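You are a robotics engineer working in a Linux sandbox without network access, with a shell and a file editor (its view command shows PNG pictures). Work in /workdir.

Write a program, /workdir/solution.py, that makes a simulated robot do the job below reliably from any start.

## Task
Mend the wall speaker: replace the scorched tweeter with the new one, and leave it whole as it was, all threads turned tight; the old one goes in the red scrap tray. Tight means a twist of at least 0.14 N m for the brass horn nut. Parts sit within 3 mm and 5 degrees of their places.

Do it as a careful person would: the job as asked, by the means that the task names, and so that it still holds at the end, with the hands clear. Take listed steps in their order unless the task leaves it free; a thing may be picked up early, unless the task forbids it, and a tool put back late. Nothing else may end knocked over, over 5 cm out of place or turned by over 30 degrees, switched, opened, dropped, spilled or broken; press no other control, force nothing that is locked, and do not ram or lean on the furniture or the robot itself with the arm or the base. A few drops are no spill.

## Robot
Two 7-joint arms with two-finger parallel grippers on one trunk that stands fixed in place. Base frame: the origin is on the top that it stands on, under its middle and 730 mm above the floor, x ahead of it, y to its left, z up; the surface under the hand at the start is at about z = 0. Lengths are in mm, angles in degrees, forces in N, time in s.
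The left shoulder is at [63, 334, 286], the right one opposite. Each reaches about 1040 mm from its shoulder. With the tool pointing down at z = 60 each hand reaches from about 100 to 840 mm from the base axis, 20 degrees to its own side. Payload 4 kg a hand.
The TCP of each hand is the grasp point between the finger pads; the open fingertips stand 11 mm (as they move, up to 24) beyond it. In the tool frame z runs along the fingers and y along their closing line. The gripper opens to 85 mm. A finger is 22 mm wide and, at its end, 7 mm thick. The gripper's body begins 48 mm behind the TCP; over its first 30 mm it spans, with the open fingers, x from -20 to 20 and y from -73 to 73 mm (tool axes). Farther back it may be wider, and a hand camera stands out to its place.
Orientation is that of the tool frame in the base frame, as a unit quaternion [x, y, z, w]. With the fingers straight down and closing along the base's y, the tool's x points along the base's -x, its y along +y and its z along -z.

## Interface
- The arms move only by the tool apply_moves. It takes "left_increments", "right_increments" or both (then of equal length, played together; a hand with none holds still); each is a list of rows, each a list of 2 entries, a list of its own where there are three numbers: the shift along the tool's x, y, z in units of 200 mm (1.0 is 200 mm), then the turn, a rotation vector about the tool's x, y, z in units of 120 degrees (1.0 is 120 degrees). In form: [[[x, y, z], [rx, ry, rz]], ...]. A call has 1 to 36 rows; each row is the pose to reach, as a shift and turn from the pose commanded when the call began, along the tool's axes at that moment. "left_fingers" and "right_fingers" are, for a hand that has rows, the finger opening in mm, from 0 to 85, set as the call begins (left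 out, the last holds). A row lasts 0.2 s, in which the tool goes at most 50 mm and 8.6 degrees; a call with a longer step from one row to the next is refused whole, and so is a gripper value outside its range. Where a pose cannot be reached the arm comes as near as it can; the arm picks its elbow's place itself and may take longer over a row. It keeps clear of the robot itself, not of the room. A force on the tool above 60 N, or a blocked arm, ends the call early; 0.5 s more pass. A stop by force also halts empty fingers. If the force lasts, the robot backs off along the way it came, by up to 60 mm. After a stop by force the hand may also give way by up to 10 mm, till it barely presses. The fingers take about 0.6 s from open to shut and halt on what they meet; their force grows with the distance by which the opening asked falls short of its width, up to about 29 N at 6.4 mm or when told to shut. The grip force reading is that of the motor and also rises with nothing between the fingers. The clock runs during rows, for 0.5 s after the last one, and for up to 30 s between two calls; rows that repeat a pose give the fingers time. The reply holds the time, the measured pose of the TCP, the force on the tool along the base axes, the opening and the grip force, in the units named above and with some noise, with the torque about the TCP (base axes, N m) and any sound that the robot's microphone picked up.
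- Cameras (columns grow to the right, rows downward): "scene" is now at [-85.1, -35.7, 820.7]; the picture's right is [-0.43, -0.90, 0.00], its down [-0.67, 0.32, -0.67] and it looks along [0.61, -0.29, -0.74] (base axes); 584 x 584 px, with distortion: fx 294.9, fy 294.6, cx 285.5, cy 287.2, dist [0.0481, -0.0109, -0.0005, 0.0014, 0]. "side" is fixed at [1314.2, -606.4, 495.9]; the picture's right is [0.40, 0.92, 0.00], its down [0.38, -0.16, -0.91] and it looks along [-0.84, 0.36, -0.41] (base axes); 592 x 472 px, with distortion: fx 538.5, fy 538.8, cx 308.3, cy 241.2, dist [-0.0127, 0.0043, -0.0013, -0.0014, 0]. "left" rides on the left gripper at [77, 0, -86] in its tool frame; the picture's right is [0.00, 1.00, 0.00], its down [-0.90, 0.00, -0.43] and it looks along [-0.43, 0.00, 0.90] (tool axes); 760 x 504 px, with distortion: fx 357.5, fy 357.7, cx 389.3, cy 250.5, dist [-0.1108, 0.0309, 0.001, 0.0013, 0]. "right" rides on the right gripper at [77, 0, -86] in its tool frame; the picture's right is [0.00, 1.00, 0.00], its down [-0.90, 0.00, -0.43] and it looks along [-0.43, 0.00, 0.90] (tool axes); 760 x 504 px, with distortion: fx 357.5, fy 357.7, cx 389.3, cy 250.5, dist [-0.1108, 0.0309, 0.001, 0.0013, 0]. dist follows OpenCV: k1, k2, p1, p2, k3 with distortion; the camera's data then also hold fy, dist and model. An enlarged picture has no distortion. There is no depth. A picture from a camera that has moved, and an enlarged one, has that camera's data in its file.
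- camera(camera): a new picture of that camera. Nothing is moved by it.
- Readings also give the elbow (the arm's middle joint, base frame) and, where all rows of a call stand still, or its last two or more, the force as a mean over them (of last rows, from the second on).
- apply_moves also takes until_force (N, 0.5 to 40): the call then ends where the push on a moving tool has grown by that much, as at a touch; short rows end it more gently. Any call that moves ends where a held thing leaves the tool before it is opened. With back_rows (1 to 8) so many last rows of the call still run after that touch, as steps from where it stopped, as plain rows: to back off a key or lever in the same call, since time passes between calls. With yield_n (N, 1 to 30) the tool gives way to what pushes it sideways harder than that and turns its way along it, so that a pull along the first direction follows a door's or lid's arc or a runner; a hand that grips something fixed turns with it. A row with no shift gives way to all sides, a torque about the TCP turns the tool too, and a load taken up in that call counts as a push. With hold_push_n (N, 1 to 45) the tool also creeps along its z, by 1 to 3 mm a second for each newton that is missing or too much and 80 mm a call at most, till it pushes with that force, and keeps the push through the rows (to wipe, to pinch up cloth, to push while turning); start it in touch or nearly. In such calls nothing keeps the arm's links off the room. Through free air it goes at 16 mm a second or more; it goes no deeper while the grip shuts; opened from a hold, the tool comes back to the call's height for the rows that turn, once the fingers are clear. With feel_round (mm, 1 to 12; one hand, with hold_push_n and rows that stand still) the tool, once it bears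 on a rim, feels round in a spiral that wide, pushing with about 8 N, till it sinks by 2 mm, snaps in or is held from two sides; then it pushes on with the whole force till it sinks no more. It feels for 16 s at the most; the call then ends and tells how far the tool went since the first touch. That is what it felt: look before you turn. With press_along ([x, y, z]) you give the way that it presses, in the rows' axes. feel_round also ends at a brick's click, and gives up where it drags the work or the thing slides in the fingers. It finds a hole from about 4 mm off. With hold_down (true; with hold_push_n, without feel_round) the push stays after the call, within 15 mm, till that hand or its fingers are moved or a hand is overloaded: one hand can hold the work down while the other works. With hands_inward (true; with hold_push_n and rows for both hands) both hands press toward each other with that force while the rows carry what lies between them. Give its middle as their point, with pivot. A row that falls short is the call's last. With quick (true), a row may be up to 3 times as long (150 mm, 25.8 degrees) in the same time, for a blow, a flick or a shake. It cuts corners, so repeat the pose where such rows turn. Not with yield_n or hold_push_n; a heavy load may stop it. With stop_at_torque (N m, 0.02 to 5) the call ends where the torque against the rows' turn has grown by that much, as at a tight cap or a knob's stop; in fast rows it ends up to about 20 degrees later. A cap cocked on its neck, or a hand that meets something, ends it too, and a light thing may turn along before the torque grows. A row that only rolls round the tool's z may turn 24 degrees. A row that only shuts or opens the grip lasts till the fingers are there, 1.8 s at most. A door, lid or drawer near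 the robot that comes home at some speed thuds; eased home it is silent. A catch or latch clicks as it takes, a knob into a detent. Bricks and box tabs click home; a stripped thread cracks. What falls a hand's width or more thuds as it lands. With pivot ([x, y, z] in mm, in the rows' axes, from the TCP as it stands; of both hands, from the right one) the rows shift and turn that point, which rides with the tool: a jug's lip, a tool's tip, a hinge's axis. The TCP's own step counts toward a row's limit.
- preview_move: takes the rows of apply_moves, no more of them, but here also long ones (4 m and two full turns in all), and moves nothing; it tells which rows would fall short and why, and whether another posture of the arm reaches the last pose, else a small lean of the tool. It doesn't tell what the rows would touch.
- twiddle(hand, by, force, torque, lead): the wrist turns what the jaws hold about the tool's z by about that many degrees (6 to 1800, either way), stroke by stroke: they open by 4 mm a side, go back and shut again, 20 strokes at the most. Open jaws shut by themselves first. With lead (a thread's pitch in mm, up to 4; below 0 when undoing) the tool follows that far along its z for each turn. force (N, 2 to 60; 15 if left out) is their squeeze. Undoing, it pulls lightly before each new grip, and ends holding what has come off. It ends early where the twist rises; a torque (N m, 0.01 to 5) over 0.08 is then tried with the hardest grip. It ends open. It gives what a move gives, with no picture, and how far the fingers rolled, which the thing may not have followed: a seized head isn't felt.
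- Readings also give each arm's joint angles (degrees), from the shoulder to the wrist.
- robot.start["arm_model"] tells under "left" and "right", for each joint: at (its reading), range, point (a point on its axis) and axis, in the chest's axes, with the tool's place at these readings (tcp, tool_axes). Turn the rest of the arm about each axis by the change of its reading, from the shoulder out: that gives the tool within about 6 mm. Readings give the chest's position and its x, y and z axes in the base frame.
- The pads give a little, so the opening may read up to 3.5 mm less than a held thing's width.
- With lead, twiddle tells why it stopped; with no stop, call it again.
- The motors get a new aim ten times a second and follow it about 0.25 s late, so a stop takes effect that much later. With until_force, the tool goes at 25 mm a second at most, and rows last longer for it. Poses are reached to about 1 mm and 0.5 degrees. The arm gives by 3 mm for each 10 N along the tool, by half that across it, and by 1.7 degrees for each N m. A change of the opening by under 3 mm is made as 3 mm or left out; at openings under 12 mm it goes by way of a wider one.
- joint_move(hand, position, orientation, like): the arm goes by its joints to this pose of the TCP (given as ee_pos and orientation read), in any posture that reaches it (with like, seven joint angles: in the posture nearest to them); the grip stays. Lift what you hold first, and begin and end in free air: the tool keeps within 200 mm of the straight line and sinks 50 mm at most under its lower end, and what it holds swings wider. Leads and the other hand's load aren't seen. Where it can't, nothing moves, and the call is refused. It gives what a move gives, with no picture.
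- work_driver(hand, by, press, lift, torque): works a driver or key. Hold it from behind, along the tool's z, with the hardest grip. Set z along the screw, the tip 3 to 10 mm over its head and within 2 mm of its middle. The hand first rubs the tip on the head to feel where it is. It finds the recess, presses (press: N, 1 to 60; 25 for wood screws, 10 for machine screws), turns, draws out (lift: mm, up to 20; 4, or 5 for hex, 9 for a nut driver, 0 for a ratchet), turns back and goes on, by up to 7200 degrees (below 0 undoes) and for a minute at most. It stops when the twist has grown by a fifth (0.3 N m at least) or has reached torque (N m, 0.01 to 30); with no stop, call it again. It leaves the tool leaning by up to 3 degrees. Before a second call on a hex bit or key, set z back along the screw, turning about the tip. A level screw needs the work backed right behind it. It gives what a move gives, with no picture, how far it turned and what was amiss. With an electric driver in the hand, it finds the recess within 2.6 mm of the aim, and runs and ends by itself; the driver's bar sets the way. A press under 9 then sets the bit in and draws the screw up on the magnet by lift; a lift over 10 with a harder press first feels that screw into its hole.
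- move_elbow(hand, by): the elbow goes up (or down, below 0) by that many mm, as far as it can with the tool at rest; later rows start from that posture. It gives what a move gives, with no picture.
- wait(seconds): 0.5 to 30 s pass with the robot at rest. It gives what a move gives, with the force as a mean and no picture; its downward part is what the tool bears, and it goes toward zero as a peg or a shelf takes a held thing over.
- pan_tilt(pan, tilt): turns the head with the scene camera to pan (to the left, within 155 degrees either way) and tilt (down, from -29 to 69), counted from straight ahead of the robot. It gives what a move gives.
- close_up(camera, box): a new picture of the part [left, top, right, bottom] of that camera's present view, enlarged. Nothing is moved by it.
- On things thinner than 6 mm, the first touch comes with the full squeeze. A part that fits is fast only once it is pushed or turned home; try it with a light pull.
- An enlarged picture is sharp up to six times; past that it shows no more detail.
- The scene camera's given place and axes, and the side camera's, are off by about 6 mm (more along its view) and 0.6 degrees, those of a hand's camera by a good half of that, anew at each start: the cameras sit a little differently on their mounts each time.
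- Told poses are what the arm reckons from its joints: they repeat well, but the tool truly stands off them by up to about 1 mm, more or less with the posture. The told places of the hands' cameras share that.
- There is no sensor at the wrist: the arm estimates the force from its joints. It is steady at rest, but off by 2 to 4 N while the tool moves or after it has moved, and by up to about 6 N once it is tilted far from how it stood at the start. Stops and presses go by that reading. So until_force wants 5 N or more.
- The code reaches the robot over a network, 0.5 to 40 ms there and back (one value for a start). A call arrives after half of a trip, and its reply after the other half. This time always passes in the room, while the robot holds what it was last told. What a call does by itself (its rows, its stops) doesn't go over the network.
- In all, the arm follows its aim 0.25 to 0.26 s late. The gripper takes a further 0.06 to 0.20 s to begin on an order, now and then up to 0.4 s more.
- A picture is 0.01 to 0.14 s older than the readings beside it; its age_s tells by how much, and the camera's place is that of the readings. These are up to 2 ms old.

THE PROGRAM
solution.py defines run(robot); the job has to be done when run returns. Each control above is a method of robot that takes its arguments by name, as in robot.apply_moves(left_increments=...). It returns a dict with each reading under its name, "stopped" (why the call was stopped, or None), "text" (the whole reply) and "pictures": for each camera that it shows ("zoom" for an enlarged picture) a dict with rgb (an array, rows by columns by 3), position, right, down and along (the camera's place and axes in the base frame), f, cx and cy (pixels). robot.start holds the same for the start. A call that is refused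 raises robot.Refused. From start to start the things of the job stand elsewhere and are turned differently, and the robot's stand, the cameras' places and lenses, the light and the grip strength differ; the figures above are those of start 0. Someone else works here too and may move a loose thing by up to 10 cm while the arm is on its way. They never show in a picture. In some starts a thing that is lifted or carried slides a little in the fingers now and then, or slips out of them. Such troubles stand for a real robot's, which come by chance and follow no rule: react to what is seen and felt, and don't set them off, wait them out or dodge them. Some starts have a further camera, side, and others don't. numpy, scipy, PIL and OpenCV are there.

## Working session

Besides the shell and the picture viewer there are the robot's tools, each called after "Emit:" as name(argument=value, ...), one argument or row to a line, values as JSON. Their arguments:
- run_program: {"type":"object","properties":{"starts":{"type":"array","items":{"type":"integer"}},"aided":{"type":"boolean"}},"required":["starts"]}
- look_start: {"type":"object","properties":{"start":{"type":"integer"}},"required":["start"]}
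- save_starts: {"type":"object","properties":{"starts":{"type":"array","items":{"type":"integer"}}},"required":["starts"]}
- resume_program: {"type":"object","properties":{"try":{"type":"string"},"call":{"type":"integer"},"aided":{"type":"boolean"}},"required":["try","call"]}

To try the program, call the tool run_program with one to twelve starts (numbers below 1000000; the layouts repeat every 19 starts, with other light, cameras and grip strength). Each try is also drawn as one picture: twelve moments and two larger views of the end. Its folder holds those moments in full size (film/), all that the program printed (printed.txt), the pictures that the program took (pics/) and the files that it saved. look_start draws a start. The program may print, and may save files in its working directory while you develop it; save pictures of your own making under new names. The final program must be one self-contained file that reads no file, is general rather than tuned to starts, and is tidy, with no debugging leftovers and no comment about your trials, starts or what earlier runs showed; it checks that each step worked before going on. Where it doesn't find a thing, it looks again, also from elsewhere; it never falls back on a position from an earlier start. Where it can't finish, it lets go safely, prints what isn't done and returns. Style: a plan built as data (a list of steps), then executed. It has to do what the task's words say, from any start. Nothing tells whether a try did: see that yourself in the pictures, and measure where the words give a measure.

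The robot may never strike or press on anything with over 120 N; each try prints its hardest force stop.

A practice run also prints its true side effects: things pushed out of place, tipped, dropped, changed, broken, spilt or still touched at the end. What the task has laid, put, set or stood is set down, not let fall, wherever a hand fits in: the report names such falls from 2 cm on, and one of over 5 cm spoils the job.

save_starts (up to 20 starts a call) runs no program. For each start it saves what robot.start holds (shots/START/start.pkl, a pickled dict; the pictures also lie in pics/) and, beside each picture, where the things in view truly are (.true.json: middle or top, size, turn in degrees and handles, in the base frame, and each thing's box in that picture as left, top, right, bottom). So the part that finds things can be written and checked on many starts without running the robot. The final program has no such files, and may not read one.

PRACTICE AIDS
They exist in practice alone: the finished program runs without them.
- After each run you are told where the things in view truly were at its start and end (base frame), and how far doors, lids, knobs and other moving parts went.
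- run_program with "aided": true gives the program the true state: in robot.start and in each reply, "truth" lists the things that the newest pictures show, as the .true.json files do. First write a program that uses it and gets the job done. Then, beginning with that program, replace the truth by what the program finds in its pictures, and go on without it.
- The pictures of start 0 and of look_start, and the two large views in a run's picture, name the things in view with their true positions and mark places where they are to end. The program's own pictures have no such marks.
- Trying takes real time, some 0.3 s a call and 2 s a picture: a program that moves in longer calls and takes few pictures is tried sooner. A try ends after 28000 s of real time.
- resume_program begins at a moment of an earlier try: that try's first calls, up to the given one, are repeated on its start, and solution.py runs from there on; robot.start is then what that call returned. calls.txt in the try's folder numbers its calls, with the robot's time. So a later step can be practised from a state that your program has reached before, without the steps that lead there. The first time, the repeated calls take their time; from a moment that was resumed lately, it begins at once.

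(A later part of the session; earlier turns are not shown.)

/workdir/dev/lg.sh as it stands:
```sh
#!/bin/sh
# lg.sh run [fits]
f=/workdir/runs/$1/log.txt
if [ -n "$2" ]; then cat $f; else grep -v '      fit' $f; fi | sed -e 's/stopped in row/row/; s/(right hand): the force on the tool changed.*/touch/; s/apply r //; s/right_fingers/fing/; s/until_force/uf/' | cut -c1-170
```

Emit:
run_program(
  starts=[312,313,314,315,316,317,318,319,320,321,322,323],
)

```text
start 312: the program ran to its end; ended at 1326 s after 378 calls; force stops 0; side effects: none; picture: runs/051_start312/film.png
truly, at the start (base frame, mm): new tweeter middle [780.0, -658.0, 29.0], turned 15.0 degrees; tweeter spacer ring middle [615.0, -406.0, 88.0], turned 135.0 degrees; horn plate middle [615.0, -406.0, 90.0], turned 135.0 degrees; brass horn nut middle [649.0, -372.0, 110.0], turned 135.0 degrees; brass horn nut middle [581.0, -440.0, 110.0], turned 135.0 degrees; tweeter guard middle [615.0, -406.0, 98.0], turned 135.0 degrees; scorched tweeter middle [615.0, -406.0, 73.0], turned 135.0 degrees; horn scrap top [408.0, -271.0, 14.0], turned 135.0 degrees; speaker leaflet middle [466.0, -595.0, 173.0], turned 135.0 degrees; repair work board middle [581.0, -479.0, 20.0], turned 135.0 degrees; wall speaker middle [663.0, -454.0, 61.0], turned 135.0 degrees; red scrap tray middle [408.0, -271.0, 25.0], turned 135.0 degrees
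truly, at the end (base frame, mm): new tweeter middle [614.0, -406.0, 73.0], turned 59.0 degrees; tweeter spacer ring middle [614.0, -407.0, 88.0], turned 106.0 degrees; horn plate middle [614.0, -408.0, 90.0], turned 135.0 degrees; brass horn nut middle [648.0, -372.0, 110.0], turned 64.0 degrees; brass horn nut middle [580.0, -440.0, 110.0], turned 69.0 degrees; tweeter guard middle [614.0, -406.0, 98.0], turned 135.0 degrees; scorched tweeter middle [408.0, -272.0, 33.0], turned 135.0 degrees; horn scrap top [408.0, -271.0, 14.0], turned 135.0 degrees; wall speaker middle [662.0, -454.0, 61.0], turned 135.0 degrees; speaker leaflet middle [466.0, -595.0, 173.0], turned 135.0 degrees; repair work board middle [581.0, -479.0, 20.0], turned 135.0 degrees; red scrap tray middle [408.0, -271.0, 25.0], turned 135.0 degrees; clip microphone box middle [444.0, 484.0, 16.0], turned 49.0 degrees; direct box middle [373.0, 540.0, 18.0], turned 42.0 degrees
practice drop guard [306.7 -99.8 92.5 y0.1 t-0.1 0.0]
fit part guard: practice drop
The speaker is mended.
real s 872

start 313: the program ran to its end; ended at 1375 s after 419 calls; force stops 0; side effects: none; picture: runs/051_start313/film.png
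truly, at the start (base frame, mm): new tweeter middle [834.0, -658.0, 29.0], turned -59.0 degrees; tweeter spacer ring middle [614.0, -407.0, 88.0], turned 135.0 degrees; horn plate middle [614.0, -407.0, 90.0], turned 135.0 degrees; brass horn nut middle [648.0, -373.0, 110.0], turned 135.0 degrees; brass horn nut middle [581.0, -441.0, 110.0], turned 135.0 degrees; tweeter guard middle [614.0, -407.0, 98.0], turned 135.0 degrees; scorched tweeter middle [614.0, -407.0, 73.0], turned 135.0 degrees; horn scrap top [408.0, -271.0, 14.0], turned 135.0 degrees; speaker leaflet middle [465.0, -595.0, 173.0], turned 135.0 degrees; repair work board middle [581.0, -479.0, 20.0], turned 135.0 degrees; red scrap tray middle [408.0, -271.0, 25.0], turned 135.0 degrees; wall speaker middle [663.0, -455.0, 61.0], turned 135.0 degrees
truly, at the end (base frame, mm): new tweeter middle [615.0, -406.0, 73.0], turned 1.0 degrees; tweeter spacer ring middle [615.0, -406.0, 88.0], turned -152.0 degrees; horn plate middle [614.0, -408.0, 90.0], turned 135.0 degrees; brass horn nut middle [648.0, -373.0, 110.0], turned 66.0 degrees; brass horn nut middle [580.0, -441.0, 110.0], turned 66.0 degrees; tweeter guard middle [614.0, -407.0, 98.0], turned 135.0 degrees; scorched tweeter middle [410.0, -268.0, 33.0], turned 135.0 degrees; horn scrap top [408.0, -271.0, 14.0], turned 135.0 degrees; wall speaker middle [662.0, -455.0, 61.0], turned 135.0 degrees; speaker leaflet middle [465.0, -595.0, 173.0], turned 135.0 degrees; repair work board middle [581.0, -479.0, 20.0], turned 135.0 degrees; red scrap tray middle [408.0, -271.0, 25.0], turned 135.0 degrees; clip microphone box middle [444.0, 484.0, 16.0], turned 49.0 degrees
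practice drop guard [197.8 -64.7 145.2 y-0.1 t0.0 0.1]
fit part guard: practice drop
The speaker is mended.
real s 939

start 314: the program ran to its end; ended at 1522 s after 459 calls; force stops 0; side effects: none; picture: runs/051_start314/film.png
truly, at the start (base frame, mm): new tweeter middle [837.0, -633.0, 29.0], turned -57.0 degrees; tweeter spacer ring middle [615.0, -406.0, 88.0], turned 135.0 degrees; horn plate middle [615.0, -406.0, 90.0], turned 135.0 degrees; brass horn nut middle [649.0, -372.0, 110.0], turned 135.0 degrees; brass horn nut middle [581.0, -440.0, 110.0], turned 135.0 degrees; tweeter guard middle [615.0, -406.0, 98.0], turned 135.0 degrees; scorched tweeter middle [615.0, -406.0, 73.0], turned 135.0 degrees; horn scrap top [408.0, -271.0, 14.0], turned 135.0 degrees; speaker leaflet middle [466.0, -595.0, 173.0], turned 135.0 degrees; repair work board middle [581.0, -479.0, 20.0], turned 135.0 degrees; red scrap tray middle [408.0, -271.0, 25.0], turned 135.0 degrees; wall speaker middle [663.0, -454.0, 61.0], turned 135.0 degrees
truly, at the end (base frame, mm): new tweeter middle [614.0, -407.0, 73.0], turned 2.0 degrees; tweeter spacer ring middle [615.0, -406.0, 88.0], turned 135.0 degrees; horn plate middle [614.0, -406.0, 90.0], turned 135.0 degrees; brass horn nut middle [648.0, -372.0, 110.0], turned 46.0 degrees; brass horn nut middle [580.0, -440.0, 110.0], turned 135.0 degrees; tweeter guard middle [614.0, -406.0, 98.0], turned 135.0 degrees; scorched tweeter middle [406.0, -272.0, 33.0], turned 135.0 degrees; horn scrap top [408.0, -271.0, 14.0], turned 135.0 degrees; wall speaker middle [662.0, -454.0, 61.0], turned 135.0 degrees; speaker leaflet middle [466.0, -595.0, 173.0], turned 135.0 degrees; repair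 work board middle [581.0, -479.0, 20.0], turned 135.0 degrees; red scrap tray middle [408.0, -271.0, 25.0], turned 135.0 degrees; clip microphone box middle [444.0, 484.0, 16.0], turned 49.0 degrees; direct box middle [373.0, 540.0, 18.0], turned 42.0 degrees
practice drop first nut [0.2 -49.2 131.1 y20.6 t0.0 0.4]
lay aside first nut: practice drop
screw on second nut: the part has slipped from the fingers
practice drop guard [-0.4 -0.5 110.0 y-0.1 t-0.1 -0.1]
fit part guard: practice drop
The speaker is mended.
real s 1033

start 315: the simulator could not run this start; take another

start 316: the program ran to its end; ended at 1496 s after 472 calls; force stops 0; side effects: none; picture: runs/051_start316/film.png
truly, at the start (base frame, mm): new tweeter middle [800.0, -575.0, 29.0], turned 91.0 degrees; tweeter spacer ring middle [615.0, -406.0, 88.0], turned 135.0 degrees; horn plate middle [615.0, -406.0, 90.0], turned 135.0 degrees; brass horn nut middle [649.0, -372.0, 110.0], turned 135.0 degrees; brass horn nut middle [581.0, -440.0, 110.0], turned 135.0 degrees; tweeter guard middle [615.0, -406.0, 98.0], turned 135.0 degrees; scorched tweeter middle [615.0, -406.0, 73.0], turned 135.0 degrees; horn scrap top [408.0, -271.0, 14.0], turned 135.0 degrees; speaker leaflet middle [466.0, -595.0, 173.0], turned 135.0 degrees; repair work board middle [581.0, -479.0, 20.0], turned 135.0 degrees; wall speaker middle [663.0, -454.0, 61.0], turned 135.0 degrees; red scrap tray middle [408.0, -271.0, 25.0], turned 135.0 degrees
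truly, at the end (base frame, mm): new tweeter middle [615.0, -406.0, 73.0], turned 163.0 degrees; tweeter spacer ring middle [615.0, -406.0, 88.0], turned 180.0 degrees; horn plate middle [614.0, -407.0, 90.0], turned 135.0 degrees; brass horn nut middle [649.0, -372.0, 110.0], turned 65.0 degrees; brass horn nut middle [581.0, -440.0, 110.0], turned 64.0 degrees; tweeter guard middle [615.0, -406.0, 98.0], turned 135.0 degrees; scorched tweeter middle [411.0, -268.0, 33.0], turned 135.0 degrees; horn scrap top [408.0, -271.0, 14.0], turned 135.0 degrees; wall speaker middle [663.0, -454.0, 61.0], turned 135.0 degrees; speaker leaflet middle [466.0, -595.0, 173.0], turned 135.0 degrees; repair work board middle [581.0, -479.0, 20.0], turned 135.0 degrees; red scrap tray middle [408.0, -271.0, 25.0], turned 135.0 degrees; clip microphone box middle [444.0, 484.0, 16.0], turned 49.0 degrees; direct box middle [373.0, 540.0, 18.0], turned 42.0 degrees
practice drop guard [144.3 -47.1 144.8 y-0.0 t-0.0 -0.0]
lay aside guard: practice drop
practice drop spacer ring [123.6 -22.1 118.9 y0.1 t-0.0 0.1]
lay aside spacer ring: practice drop
The speaker is mended.
real s 1050

start 317: the program ran to its end; ended at 1569 s after 478 calls; force stops 0; side effects: none; picture: runs/051_start317/film.png
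truly, at the start (base frame, mm): new tweeter middle [897.0, -559.0, 29.0], turned 179.0 degrees; tweeter spacer ring middle [614.0, -407.0, 88.0], turned 135.0 degrees; horn plate middle [614.0, -407.0, 90.0], turned 135.0 degrees; brass horn nut middle [648.0, -373.0, 110.0], turned 135.0 degrees; brass horn nut middle [581.0, -441.0, 110.0], turned 135.0 degrees; tweeter guard middle [614.0, -407.0, 98.0], turned 135.0 degrees; scorched tweeter middle [614.0, -407.0, 73.0], turned 135.0 degrees; horn scrap top [408.0, -271.0, 14.0], turned 135.0 degrees; speaker leaflet middle [465.0, -595.0, 173.0], turned 135.0 degrees; repair work board middle [581.0, -479.0, 20.0], turned 135.0 degrees; red scrap tray middle [408.0, -271.0, 25.0], turned 135.0 degrees
truly, at the end (base frame, mm): new tweeter middle [614.0, -407.0, 73.0], turned -122.0 degrees; tweeter spacer ring middle [614.0, -406.0, 88.0], turned 134.0 degrees; horn plate middle [614.0, -406.0, 90.0], turned 135.0 degrees; brass horn nut middle [647.0, -372.0, 110.0], turned 91.0 degrees; brass horn nut middle [580.0, -441.0, 110.0], turned 20.0 degrees; tweeter guard middle [614.0, -406.0, 98.0], turned 135.0 degrees; scorched tweeter middle [406.0, -271.0, 40.0], turned 99.0 degrees; horn scrap top [408.0, -271.0, 14.0], turned 135.0 degrees; wall speaker middle [662.0, -454.0, 61.0], turned 135.0 degrees; speaker leaflet middle [465.0, -595.0, 173.0], turned 135.0 degrees; repair work board middle [581.0, -479.0, 20.0], turned 135.0 degrees; red scrap tray middle [408.0, -271.0, 25.0], turned 135.0 degrees; clip microphone box middle [444.0, 484.0, 16.0], turned 49.0 degrees; direct box middle [373.0, 540.0, 18.0], turned 42.0 degrees
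lay aside horn plate: the part has slipped from the fingers
practice drop old tweeter [18.8 3.9 92.1 y0.1 t-0.1 -0.1]
scrap old tweeter: practice drop
scrap old tweeter: the part has slipped from the fingers
practice drop second nut [-0.7 48.2 124.6 y0.2 t-0.3 -0.2]
screw on second nut: practice drop
The speaker is mended.
real s 1140

start 318: the program ran to its end; ended at 1465 s after 467 calls; force stops 0; side effects: none; picture: runs/051_start318/film.png
truly, at the start (base frame, mm): new tweeter middle [887.0, -575.0, 29.0], turned 136.0 degrees; tweeter spacer ring middle [615.0, -406.0, 88.0], turned 135.0 degrees; horn plate middle [615.0, -406.0, 90.0], turned 135.0 degrees; brass horn nut middle [649.0, -372.0, 110.0], turned 135.0 degrees; brass horn nut middle [581.0, -440.0, 110.0], turned 135.0 degrees; tweeter guard middle [615.0, -406.0, 98.0], turned 135.0 degrees; scorched tweeter middle [615.0, -406.0, 73.0], turned 135.0 degrees; horn scrap top [408.0, -271.0, 14.0], turned 135.0 degrees; speaker leaflet middle [466.0, -595.0, 173.0], turned 135.0 degrees; repair work board middle [581.0, -479.0, 20.0], turned 135.0 degrees; red scrap tray middle [408.0, -271.0, 25.0], turned 135.0 degrees; wall speaker middle [663.0, -454.0, 61.0], turned 135.0 degrees
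truly, at the end (base frame, mm): new tweeter middle [614.0, -406.0, 73.0], turned -179.0 degrees; tweeter spacer ring middle [615.0, -407.0, 88.0], turned 107.0 degrees; horn plate middle [615.0, -405.0, 90.0], turned 135.0 degrees; brass horn nut middle [648.0, -372.0, 110.0], turned 106.0 degrees; brass horn nut middle [580.0, -440.0, 110.0], turned 69.0 degrees; tweeter guard middle [614.0, -406.0, 98.0], turned 135.0 degrees; scorched tweeter middle [410.0, -269.0, 33.0], turned 163.0 degrees; horn scrap top [408.0, -271.0, 14.0], turned 135.0 degrees; wall speaker middle [662.0, -454.0, 61.0], turned 135.0 degrees; speaker leaflet middle [466.0, -595.0, 173.0], turned 135.0 degrees; repair work board middle [581.0, -479.0, 20.0], turned 135.0 degrees; red scrap tray middle [408.0, -271.0, 25.0], turned 135.0 degrees; clip microphone box middle [444.0, 484.0, 16.0], turned 49.0 degrees; direct box middle [373.0, 540.0, 18.0], turned 42.0 degrees
practice drop second nut [123.8 45.2 83.2 y0.2 t-0.1 -0.0]
lay aside second nut: practice drop
practice drop old tweeter [241.9 48.6 70.2 y-0.1 t0.1 0.2]
scrap old tweeter: practice drop
fit part new tweeter: the part has slipped from the fingers
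screw on first nut: the part has slipped from the fingers
The speaker is mended.
real s 1030

start 319: the program ran to its end; ended at 1461 s after 420 calls; force stops 0; side effects: none; picture: runs/051_start319/film.png
truly, at the start (base frame, mm): new tweeter middle [874.0, -676.0, 29.0], turned -164.0 degrees; tweeter spacer ring middle [615.0, -406.0, 88.0], turned 135.0 degrees; horn plate middle [615.0, -406.0, 90.0], turned 135.0 degrees; brass horn nut middle [649.0, -372.0, 110.0], turned 135.0 degrees; brass horn nut middle [581.0, -440.0, 110.0], turned 135.0 degrees; tweeter guard middle [615.0, -406.0, 98.0], turned 135.0 degrees; scorched tweeter middle [615.0, -406.0, 73.0], turned 135.0 degrees; horn scrap top [408.0, -271.0, 14.0], turned 135.0 degrees; speaker leaflet middle [466.0, -595.0, 173.0], turned 135.0 degrees; repair work board middle [581.0, -479.0, 20.0], turned 135.0 degrees; red scrap tray middle [408.0, -271.0, 25.0], turned 135.0 degrees; wall speaker middle [663.0, -454.0, 61.0], turned 135.0 degrees
truly, at the end (base frame, mm): new tweeter middle [614.0, -406.0, 73.0], turned -104.0 degrees; tweeter spacer ring middle [615.0, -405.0, 88.0], turned 136.0 degrees; horn plate middle [614.0, -407.0, 90.0], turned 135.0 degrees; brass horn nut middle [648.0, -372.0, 110.0], turned 69.0 degrees; brass horn nut middle [580.0, -440.0, 110.0], turned 13.0 degrees; tweeter guard middle [614.0, -406.0, 98.0], turned 135.0 degrees; scorched tweeter middle [411.0, -268.0, 33.0], turned 135.0 degrees; horn scrap top [408.0, -271.0, 14.0], turned 135.0 degrees; wall speaker middle [662.0, -454.0, 61.0], turned 135.0 degrees; speaker leaflet middle [466.0, -595.0, 173.0], turned 135.0 degrees; repair work board middle [581.0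, -479.0, 20.0], turned 135.0 degrees; red scrap tray middle [408.0, -271.0, 25.0], turned 135.0 degrees; clip microphone box middle [444.0, 484.0, 16.0], turned 49.0 degrees; direct box middle [373.0, 540.0, 18.0], turned 42.0 degrees
practice drop guard [307.1 -99.9 126.0 y-0.1 t0.0 0.0]
lay aside guard: practice drop
practice drop first nut [1.7 -50.4 133.6 y55.0 t-0.1 -0.3]
lay aside first nut: practice drop
The speaker is mended.
real s 1005

start 320: the program ran to its end; ended at 1657 s after 557 calls; force stops 0; side effects: none; picture: runs/051_start320/film.png
truly, at the start (base frame, mm): new tweeter middle [786.0, -685.0, 29.0], turned 72.0 degrees; tweeter spacer ring middle [615.0, -406.0, 88.0], turned 135.0 degrees; horn plate middle [615.0, -406.0, 90.0], turned 135.0 degrees; brass horn nut middle [649.0, -372.0, 110.0], turned 135.0 degrees; brass horn nut middle [581.0, -440.0, 110.0], turned 135.0 degrees; tweeter guard middle [615.0, -406.0, 98.0], turned 135.0 degrees; scorched tweeter middle [615.0, -406.0, 73.0], turned 135.0 degrees; horn scrap top [408.0, -271.0, 14.0], turned 135.0 degrees; speaker leaflet middle [466.0, -595.0, 173.0], turned 135.0 degrees; repair work board middle [581.0, -479.0, 20.0], turned 135.0 degrees; wall speaker middle [663.0, -454.0, 61.0], turned 135.0 degrees; red scrap tray middle [408.0, -271.0, 25.0], turned 135.0 degrees
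truly, at the end (base frame, mm): new tweeter middle [615.0, -406.0, 73.0], turned 132.0 degrees; tweeter spacer ring middle [615.0, -406.0, 88.0], turned 113.0 degrees; horn plate middle [614.0, -408.0, 90.0], turned 135.0 degrees; brass horn nut middle [648.0, -372.0, 110.0], turned 67.0 degrees; brass horn nut middle [580.0, -440.0, 110.0], turned -91.0 degrees; tweeter guard middle [614.0, -406.0, 98.0], turned 135.0 degrees; scorched tweeter middle [411.0, -268.0, 33.0], turned 135.0 degrees; horn scrap top [408.0, -271.0, 14.0], turned 135.0 degrees; wall speaker middle [662.0, -454.0, 61.0], turned 135.0 degrees; speaker leaflet middle [466.0, -595.0, 173.0], turned 135.0 degrees; repair work board middle [581.0, -479.0, 20.0], turned 135.0 degrees; red scrap tray middle [408.0, -271.0, 25.0], turned 135.0 degrees; clip microphone box middle [444.0, 484.0, 16.0], turned 49.0 degrees; direct box middle [373.0, 540.0, 18.0], turned 42.0 degrees
practice drop guard [271.7 -86.7 145.6 y0.2 t0.0 -0.0]
lay aside guard: practice drop
practice drop second nut [69.1 -15.6 128.5 y0.0 t0.2 -0.2]
lay aside second nut: practice drop
lay aside second nut: the fingers have missed the second nut
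lay aside second nut: the fingers have missed the second nut
lay aside second nut: the part has slipped from the fingers
screw on second nut: the part has slipped from the fingers
The speaker is mended.
real s 1223

start 321: the program ran to its end; ended at 1373 s after 419 calls; force stops 0; side effects: none; picture: runs/051_start321/film.png
truly, at the start (base frame, mm): new tweeter middle [912.0, -542.0, 29.0], turned 126.0 degrees; tweeter spacer ring middle [650.0, -442.0, 88.0], turned 135.0 degrees; horn plate middle [650.0, -442.0, 90.0], turned 135.0 degrees; brass horn nut middle [684.0, -408.0, 110.0], turned 135.0 degrees; brass horn nut middle [616.0, -476.0, 110.0], turned 135.0 degrees; tweeter guard middle [650.0, -442.0, 98.0], turned 135.0 degrees; scorched tweeter middle [650.0, -442.0, 73.0], turned 135.0 degrees; horn scrap top [443.0, -306.0, 14.0], turned 135.0 degrees; speaker leaflet middle [499.0, -639.0, 173.0], turned 137.0 degrees; repair work board middle [617.0, -515.0, 20.0], turned 135.0 degrees; wall speaker middle [698.0, -490.0, 61.0], turned 135.0 degrees; red scrap tray middle [443.0, -306.0, 25.0], turned 135.0 degrees
truly, at the end (base frame, mm): new tweeter middle [650.0, -442.0, 73.0], turned 82.0 degrees; tweeter spacer ring middle [650.0, -441.0, 88.0], turned 106.0 degrees; horn plate middle [650.0, -441.0, 90.0], turned 135.0 degrees; brass horn nut middle [684.0, -408.0, 110.0], turned 14.0 degrees; brass horn nut middle [616.0, -476.0, 110.0], turned 80.0 degrees; tweeter guard middle [650.0, -442.0, 98.0], turned 135.0 degrees; scorched tweeter middle [446.0, -304.0, 33.0], turned 105.0 degrees; horn scrap top [444.0, -306.0, 14.0], turned 135.0 degrees; wall speaker middle [698.0, -490.0, 61.0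], turned 135.0 degrees; speaker leaflet middle [499.0, -639.0, 173.0], turned 137.0 degrees; repair work board middle [617.0, -514.0, 20.0], turned 135.0 degrees; red scrap tray middle [444.0, -306.0, 25.0], turned 135.0 degrees; clip microphone box middle [479.0, 448.0, 16.0], turned 49.0 degrees; direct box middle [409.0, 505.0, 18.0], turned 42.0 degrees; cell pack box middle [366.0, 590.0, 15.0], turned 39.0 degrees
practice drop second nut [123.6 44.7 99.6 y0.2 t-0.1 0.2]
lay aside second nut: practice drop
practice drop old tweeter [242.2 47.8 86.0 y-0.1 t-0.1 0.0]
scrap old tweeter: practice drop
fit part new tweeter: the part has slipped from the fingers
The speaker is mended.
real s 947

start 322: the program ran to its end; ended at 513 s after 190 calls; force stops 0; side effects: horn guard on the floor; picture: runs/051_start322/film.png
truly, at the start (base frame, mm): new tweeter middle [822.0, -671.0, 29.0], turned 153.0 degrees; tweeter spacer ring middle [614.0, -407.0, 88.0], turned 135.0 degrees; horn plate middle [614.0, -407.0, 90.0], turned 135.0 degrees; brass horn nut middle [648.0, -373.0, 110.0], turned 135.0 degrees; brass horn nut middle [581.0, -441.0, 110.0], turned 135.0 degrees; tweeter guard middle [614.0, -407.0, 98.0], turned 135.0 degrees; scorched tweeter middle [614.0, -407.0, 73.0], turned 135.0 degrees; horn scrap top [408.0, -271.0, 14.0], turned 135.0 degrees; speaker leaflet middle [465.0, -595.0, 173.0], turned 135.0 degrees; repair work board middle [581.0, -479.0, 20.0], turned 135.0 degrees; red scrap tray middle [408.0, -271.0, 25.0], turned 135.0 degrees; wall speaker middle [663.0, -455.0, 61.0], turned 135.0 degrees
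truly, at the end (base frame, mm): new tweeter middle [822.0, -671.0, 29.0], turned 153.0 degrees; tweeter spacer ring middle [614.0, -407.0, 88.0], turned 135.0 degrees; horn plate middle [614.0, -407.0, 90.0], turned 135.0 degrees; brass horn nut middle [648.0, -373.0, 110.0], turned 135.0 degrees; brass horn nut middle [581.0, -441.0, 110.0], turned 135.0 degrees; tweeter guard middle [931.0, -425.0, -703.0], turned 61.0 degrees; scorched tweeter middle [614.0, -407.0, 73.0], turned 135.0 degrees; horn scrap top [408.0, -271.0, 14.0], turned 135.0 degrees; speaker leaflet middle [465.0, -595.0, 173.0], turned 135.0 degrees; wall speaker middle [663.0, -455.0, 61.0], turned 135.0 degrees; repair work board middle [581.0, -479.0, 20.0], turned 135.0 degrees; clip microphone box middle [444.0, 484.0, 16.0], turned 49.0 degrees; direct box middle [373.0, 540.0, 18.0], turned 42.0 degrees
practice drop guard [162.9 -51.3 145.0 y-0.1 t0.1 -0.0]
lay aside guard: practice drop
lay aside guard: the guard is not to be seen
lay aside guard: the guard is not to be seen
lay aside guard: the guard is not to be seen
lay aside guard: the guard is not to be seen
Not done: lay aside guard; lay aside first nut; lay aside second nut; lay aside horn plate; lay aside spacer ring; scrap old tweeter; fit part new tweeter; fit part spacer ring; fit part horn plate; screw on first nut; screw on second nut; fit part guard; withdraw
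real s 609

start 323: the program ran to its end; ended at 2469 s after 640 calls; force stops 0; side effects: none; picture: runs/051_start323/film.png
truly, at the start (base frame, mm): new tweeter middle [801.0, -387.0, 29.0], turned 81.0 degrees; tweeter spacer ring middle [615.0, -406.0, 88.0], turned 135.0 degrees; horn plate middle [615.0, -406.0, 90.0], turned 135.0 degrees; brass horn nut middle [649.0, -372.0, 110.0], turned 135.0 degrees; brass horn nut middle [581.0, -440.0, 110.0], turned 135.0 degrees; tweeter guard middle [615.0, -406.0, 98.0], turned 135.0 degrees; scorched tweeter middle [615.0, -406.0, 73.0], turned 135.0 degrees; horn scrap top [408.0, -271.0, 14.0], turned 135.0 degrees; speaker leaflet middle [466.0, -595.0, 173.0], turned 135.0 degrees; repair work board middle [581.0, -479.0, 20.0], turned 135.0 degrees; red scrap tray middle [408.0, -271.0, 25.0], turned 135.0 degrees
truly, at the end (base frame, mm): new tweeter middle [615.0, -406.0, 73.0], turned 56.0 degrees; tweeter spacer ring middle [615.0, -406.0, 88.0], turned 135.0 degrees; horn plate middle [525.0, -294.0, 30.0], turned -166.0 degrees; brass horn nut middle [698.0, -323.0, 22.0], turned 91.0 degrees; brass horn nut middle [489.0, -365.0, 22.0], turned 93.0 degrees; tweeter guard middle [495.0, -171.0, 37.0], turned -105.0 degrees; scorched tweeter middle [404.0, -268.0, 33.0], turned 135.0 degrees; horn scrap top [404.0, -267.0, 14.0], turned 136.0 degrees; red scrap tray middle [404.0, -267.0, 25.0], turned 136.0 degrees; wall speaker middle [663.0, -454.0, 61.0], turned 135.0 degrees; speaker leaflet middle [466.0, -595.0, 173.0], turned 135.0 degrees; repair work board middle [581.0, -479.0, 20.0], turned 135.0 degrees; clip microphone box middle [444.0, 484.0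, 16.0], turned 49.0 degrees; direct box middle [373.0, 540.0, 18.0], turned 42.0 degrees
practice drop guard [36.5 -11.3 145.2 y0.1 t-0.1 0.0]
lay aside guard: practice drop
practice drop first nut [0.1 -47.7 131.3 y123.6 t-0.0 -0.1]
lay aside first nut: practice drop
fit part new tweeter: the part has slipped from the fingers
fit part horn plate: the hand does not get round the horn plate
fit part horn plate: the hand does not get round the horn plate
fit part horn plate: the hand does not get round the horn plate
fit part horn plate: the hand does not get round the horn plate
fit part horn plate: the hand does not get round the horn plate
Not done: fit part horn plate; screw on first nut; screw on second nut; fit part guard; withdraw
real s 2821
```

```bash
cd /workdir && sh dev/lg.sh 051_start323 | grep -n -E '^(===|##|!|> search|      found|> best_grasp|      pinch)' | cut -c1-150 | head -120
```

```text
1:=== step 0 call 0
6:=== step 1 call 3
28:=== step 2 call 22
31:> best_grasp guard
32:      pinch 0 [0.0 0.0 136.0 y-90.0 t0.0 0.0] 69 cpu 0.0
50:## PRACTICE DROP guard [36.5 -11.3 145.2 y0.1 t-0.1 0.0]
53:!  put Trouble('practice drop')
54:!  lay_aside Trouble('practice drop')
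63:=== step 2 call 42
66:> search guard
75:      found [130.9 -31.7 49.1 y-3.2 t2.3 0.0] tilt 178 low 11.1 cpu 18.7
76:> best_grasp guard
77:      pinch 1 [140.7 -102.3 70.3 y176.7 t57.7 -0.0] 33 cpu 0.1
107:> search guard
116:      found [251.5 -83.9 39.1 y-129.6 t-88.6 1.3] tilt 90 low 10.6 cpu 18.3
117:=== step 3 call 79
120:> best_grasp first nut
121:      pinch 0 [-0.0 -48.0 134.0 y-90.0 t0.0 0.0] 36 cpu 0.0
148:## PRACTICE DROP first nut [0.1 -47.7 131.3 y123.6 t-0.0 -0.1]
151:!  lay_aside Trouble('practice drop')
161:=== step 3 call 111
164:> search first nut
173:      found [0.1 -47.8 115.8 y69.4 t0.4 0.2] tilt 0 low 104.1 cpu 8.9
174:> best_grasp first nut
175:      pinch 0 [0.1 -47.9 140.1 y-90.0 t-0.4 0.1] 46 cpu 0.2
211:=== step 4 call 146
214:> best_grasp second nut
215:      pinch 0 [-0.0 48.0 134.0 y-90.0 t0.0 0.0] 36 cpu 0.0
263:=== step 5 call 185
266:> best_grasp horn plate
267:      pinch 0 [0.0 0.0 108.0 y-90.0 t0.0 0.0] 69 cpu 0.0
298:=== step 6 call 207
301:> best_grasp spacer ring
302:      pinch 0 [0.0 0.0 103.0 y-90.0 t0.0 0.0] 67 cpu 0.0
332:=== step 7 call 228
335:> best_grasp old tweeter
336:      pinch 0 [0.0 0.0 92.0 y-90.0 t0.0 0.0] 67 cpu 0.0
367:=== step 8 call 252
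370:> best_grasp new tweeter
371:      pinch 0 [-117.9 -142.8 46.8 y-105.0 t10.0 0.0] 76 cpu 0.2
387:!  insert Trouble('the part has slipped from the fingers')
388:!  fit_part Trouble('the part has slipped from the fingers')
397:=== step 8 call 270
400:> search new tweeter
409:      found [-148.5 -140.8 35.0 y74.4 t28.9 -50.4] tilt 65 low 10.2 cpu 23.8
410:> best_grasp new tweeter
411:      pinch 1 [-132.9 -141.1 76.3 y-90.9 t0.0 24.6] 36 cpu 0.3
442:> search new tweeter
453:      found [282.7 -116.5 35.4 y30.9 t-11.3 78.2] tilt 93 low 9.3 cpu 23.7
456:> best_grasp new tweeter
457:      pinch 0 [291.0 -130.8 44.4 y-59.8 t-38.3 -0.0] 76 cpu 0.1
488:> best_grasp new tweeter
489:      pinch 0 [291.7 -135.1 48.0 y-90.0 t-0.0 0.0] 76 cpu 0.2
522:=== step 9 call 354
525:> best_grasp spacer ring
526:      pinch 0 [141.9 -25.9 31.0 y-90.0 t0.0 0.0] 76 cpu 0.1
557:=== step 10 call 377
560:> best_grasp horn plate
561:      pinch 0 [97.1 -122.1 47.9 y-90.4 t-5.0 0.0] 78 cpu 0.1
565:> best_grasp horn plate
566:      pinch 1 [127.6 -125.1 59.5 y-133.4 t0.0 0.0] 75 cpu 0.2
598:> search horn plate
607:      found [142.6 -16.4 29.5 y-120.6 t0.0 0.0] tilt 0 low 10.0 cpu 66.2
609:> best_grasp horn plate
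610:      pinch 0 [141.4 -15.7 47.9 y-30.6 t5.0 0.0] 78 cpu 0.1
614:> search horn plate
623:      found [142.6 -15.9 29.5 y-120.8 t0.0 0.0] tilt 0 low 10.0 cpu 67.7
624:> best_grasp horn plate
625:      pinch 0 [141.4 -15.2 47.9 y-30.8 t5.0 0.0] 78 cpu 0.1
629:> search horn plate
638:      found [142.7 -16.1 29.5 y-120.6 t0.0 0.0] tilt 0 low 10.0 cpu 67.4
639:> best_grasp horn plate
640:      pinch 0 [141.5 -15.4 47.9 y-30.6 t5.0 0.0] 78 cpu 0.1
644:> search horn plate
653:      found [142.5 -16.2 29.5 y59.4 t0.0 0.0] tilt 0 low 10.0 cpu 70.9
654:> best_grasp horn plate
655:      pinch 0 [141.3 -15.5 47.9 y-30.6 t5.0 0.0] 78 cpu 0.1
658:!  fit_part Trouble('the hand does not get round the horn plate')
666:=== step 10 call 445
669:> search horn plate
678:      found [142.5 -16.0 29.5 y-120.6 t0.0 0.0] tilt 0 low 10.0 cpu 75.0
679:> best_grasp horn plate
680:      pinch 0 [141.3 -15.3 47.9 y-30.6 t5.0 0.0] 78 cpu 0.1
684:> search horn plate
693:      found [142.6 -15.8 29.5 y-120.6 t0.0 0.0] tilt 0 low 10.0 cpu 74.5
694:> best_grasp horn plate
695:      pinch 0 [141.4 -15.1 47.9 y-30.6 t5.0 0.0] 78 cpu 0.1
699:> search horn plate
708:      found [142.5 -16.1 29.5 y59.5 t0.0 0.0] tilt 0 low 10.0 cpu 70.1
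709:> best_grasp horn plate
710:      pinch 0 [141.3 -15.4 47.9 y-30.5 t5.0 0.0] 78 cpu 0.1
714:> search horn plate
723:      found [142.6 -16.0 29.5 y-120.5 t0.0 0.0] tilt 0 low 10.0 cpu 75.5
724:> best_grasp horn plate
725:      pinch 0 [141.4 -15.3 47.9 y-30.5 t5.0 0.0] 78 cpu 0.1
728:!  fit_part Trouble('the hand does not get round the horn plate')
736:=== step 10 call 490
739:> search horn plate
748:      found [142.4 -16.1 29.5 y59.6 t0.0 0.0] tilt 0 low 10.0 cpu 82.1
749:> best_grasp horn plate
750:      pinch 0 [141.2 -15.4 47.9 y-30.4 t5.0 0.0] 78 cpu 0.1
754:> search horn plate
771:      found [142.4 -16.1 29.5 y59.6 t0.0 0.0] tilt 0 low 10.0 cpu 136.2
772:> best_grasp horn plate
773:      pinch 0 [141.2 -15.4 47.9 y-30.4 t5.0 0.0] 78 cpu 0.1
777:> search horn plate
786:      found [142.6 -16.0 29.5 y-120.4 t0.0 0.0] tilt 0 low 10.0 cpu 68.6
787:> best_grasp horn plate
788:      pinch 0 [141.4 -15.3 47.9 y-30.4 t5.0 0.0] 78 cpu 0.1
792:> search horn plate
801:      found [142.6 -15.8 29.5 y-120.6 t0.0 0.0] tilt 0 low 10.0 cpu 70.4
802:> best_grasp horn plate
803:      pinch 0 [141.4 -15.1 47.9 y-30.6 t5.0 0.0] 78 cpu 0.1
806:!  fit_part Trouble('the hand does not get round the horn plate')
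814:=== step 10 call 543
817:> search horn plate
834:      found [142.8 -16.1 29.5 y59.4 t0.0 0.0] tilt 0 low 10.0 cpu 152.0
835:> best_grasp horn plate
836:      pinch 0 [141.6 -15.4 47.9 y-30.6 t5.0 0.0] 78 cpu 0.1
840:> search horn plate
```

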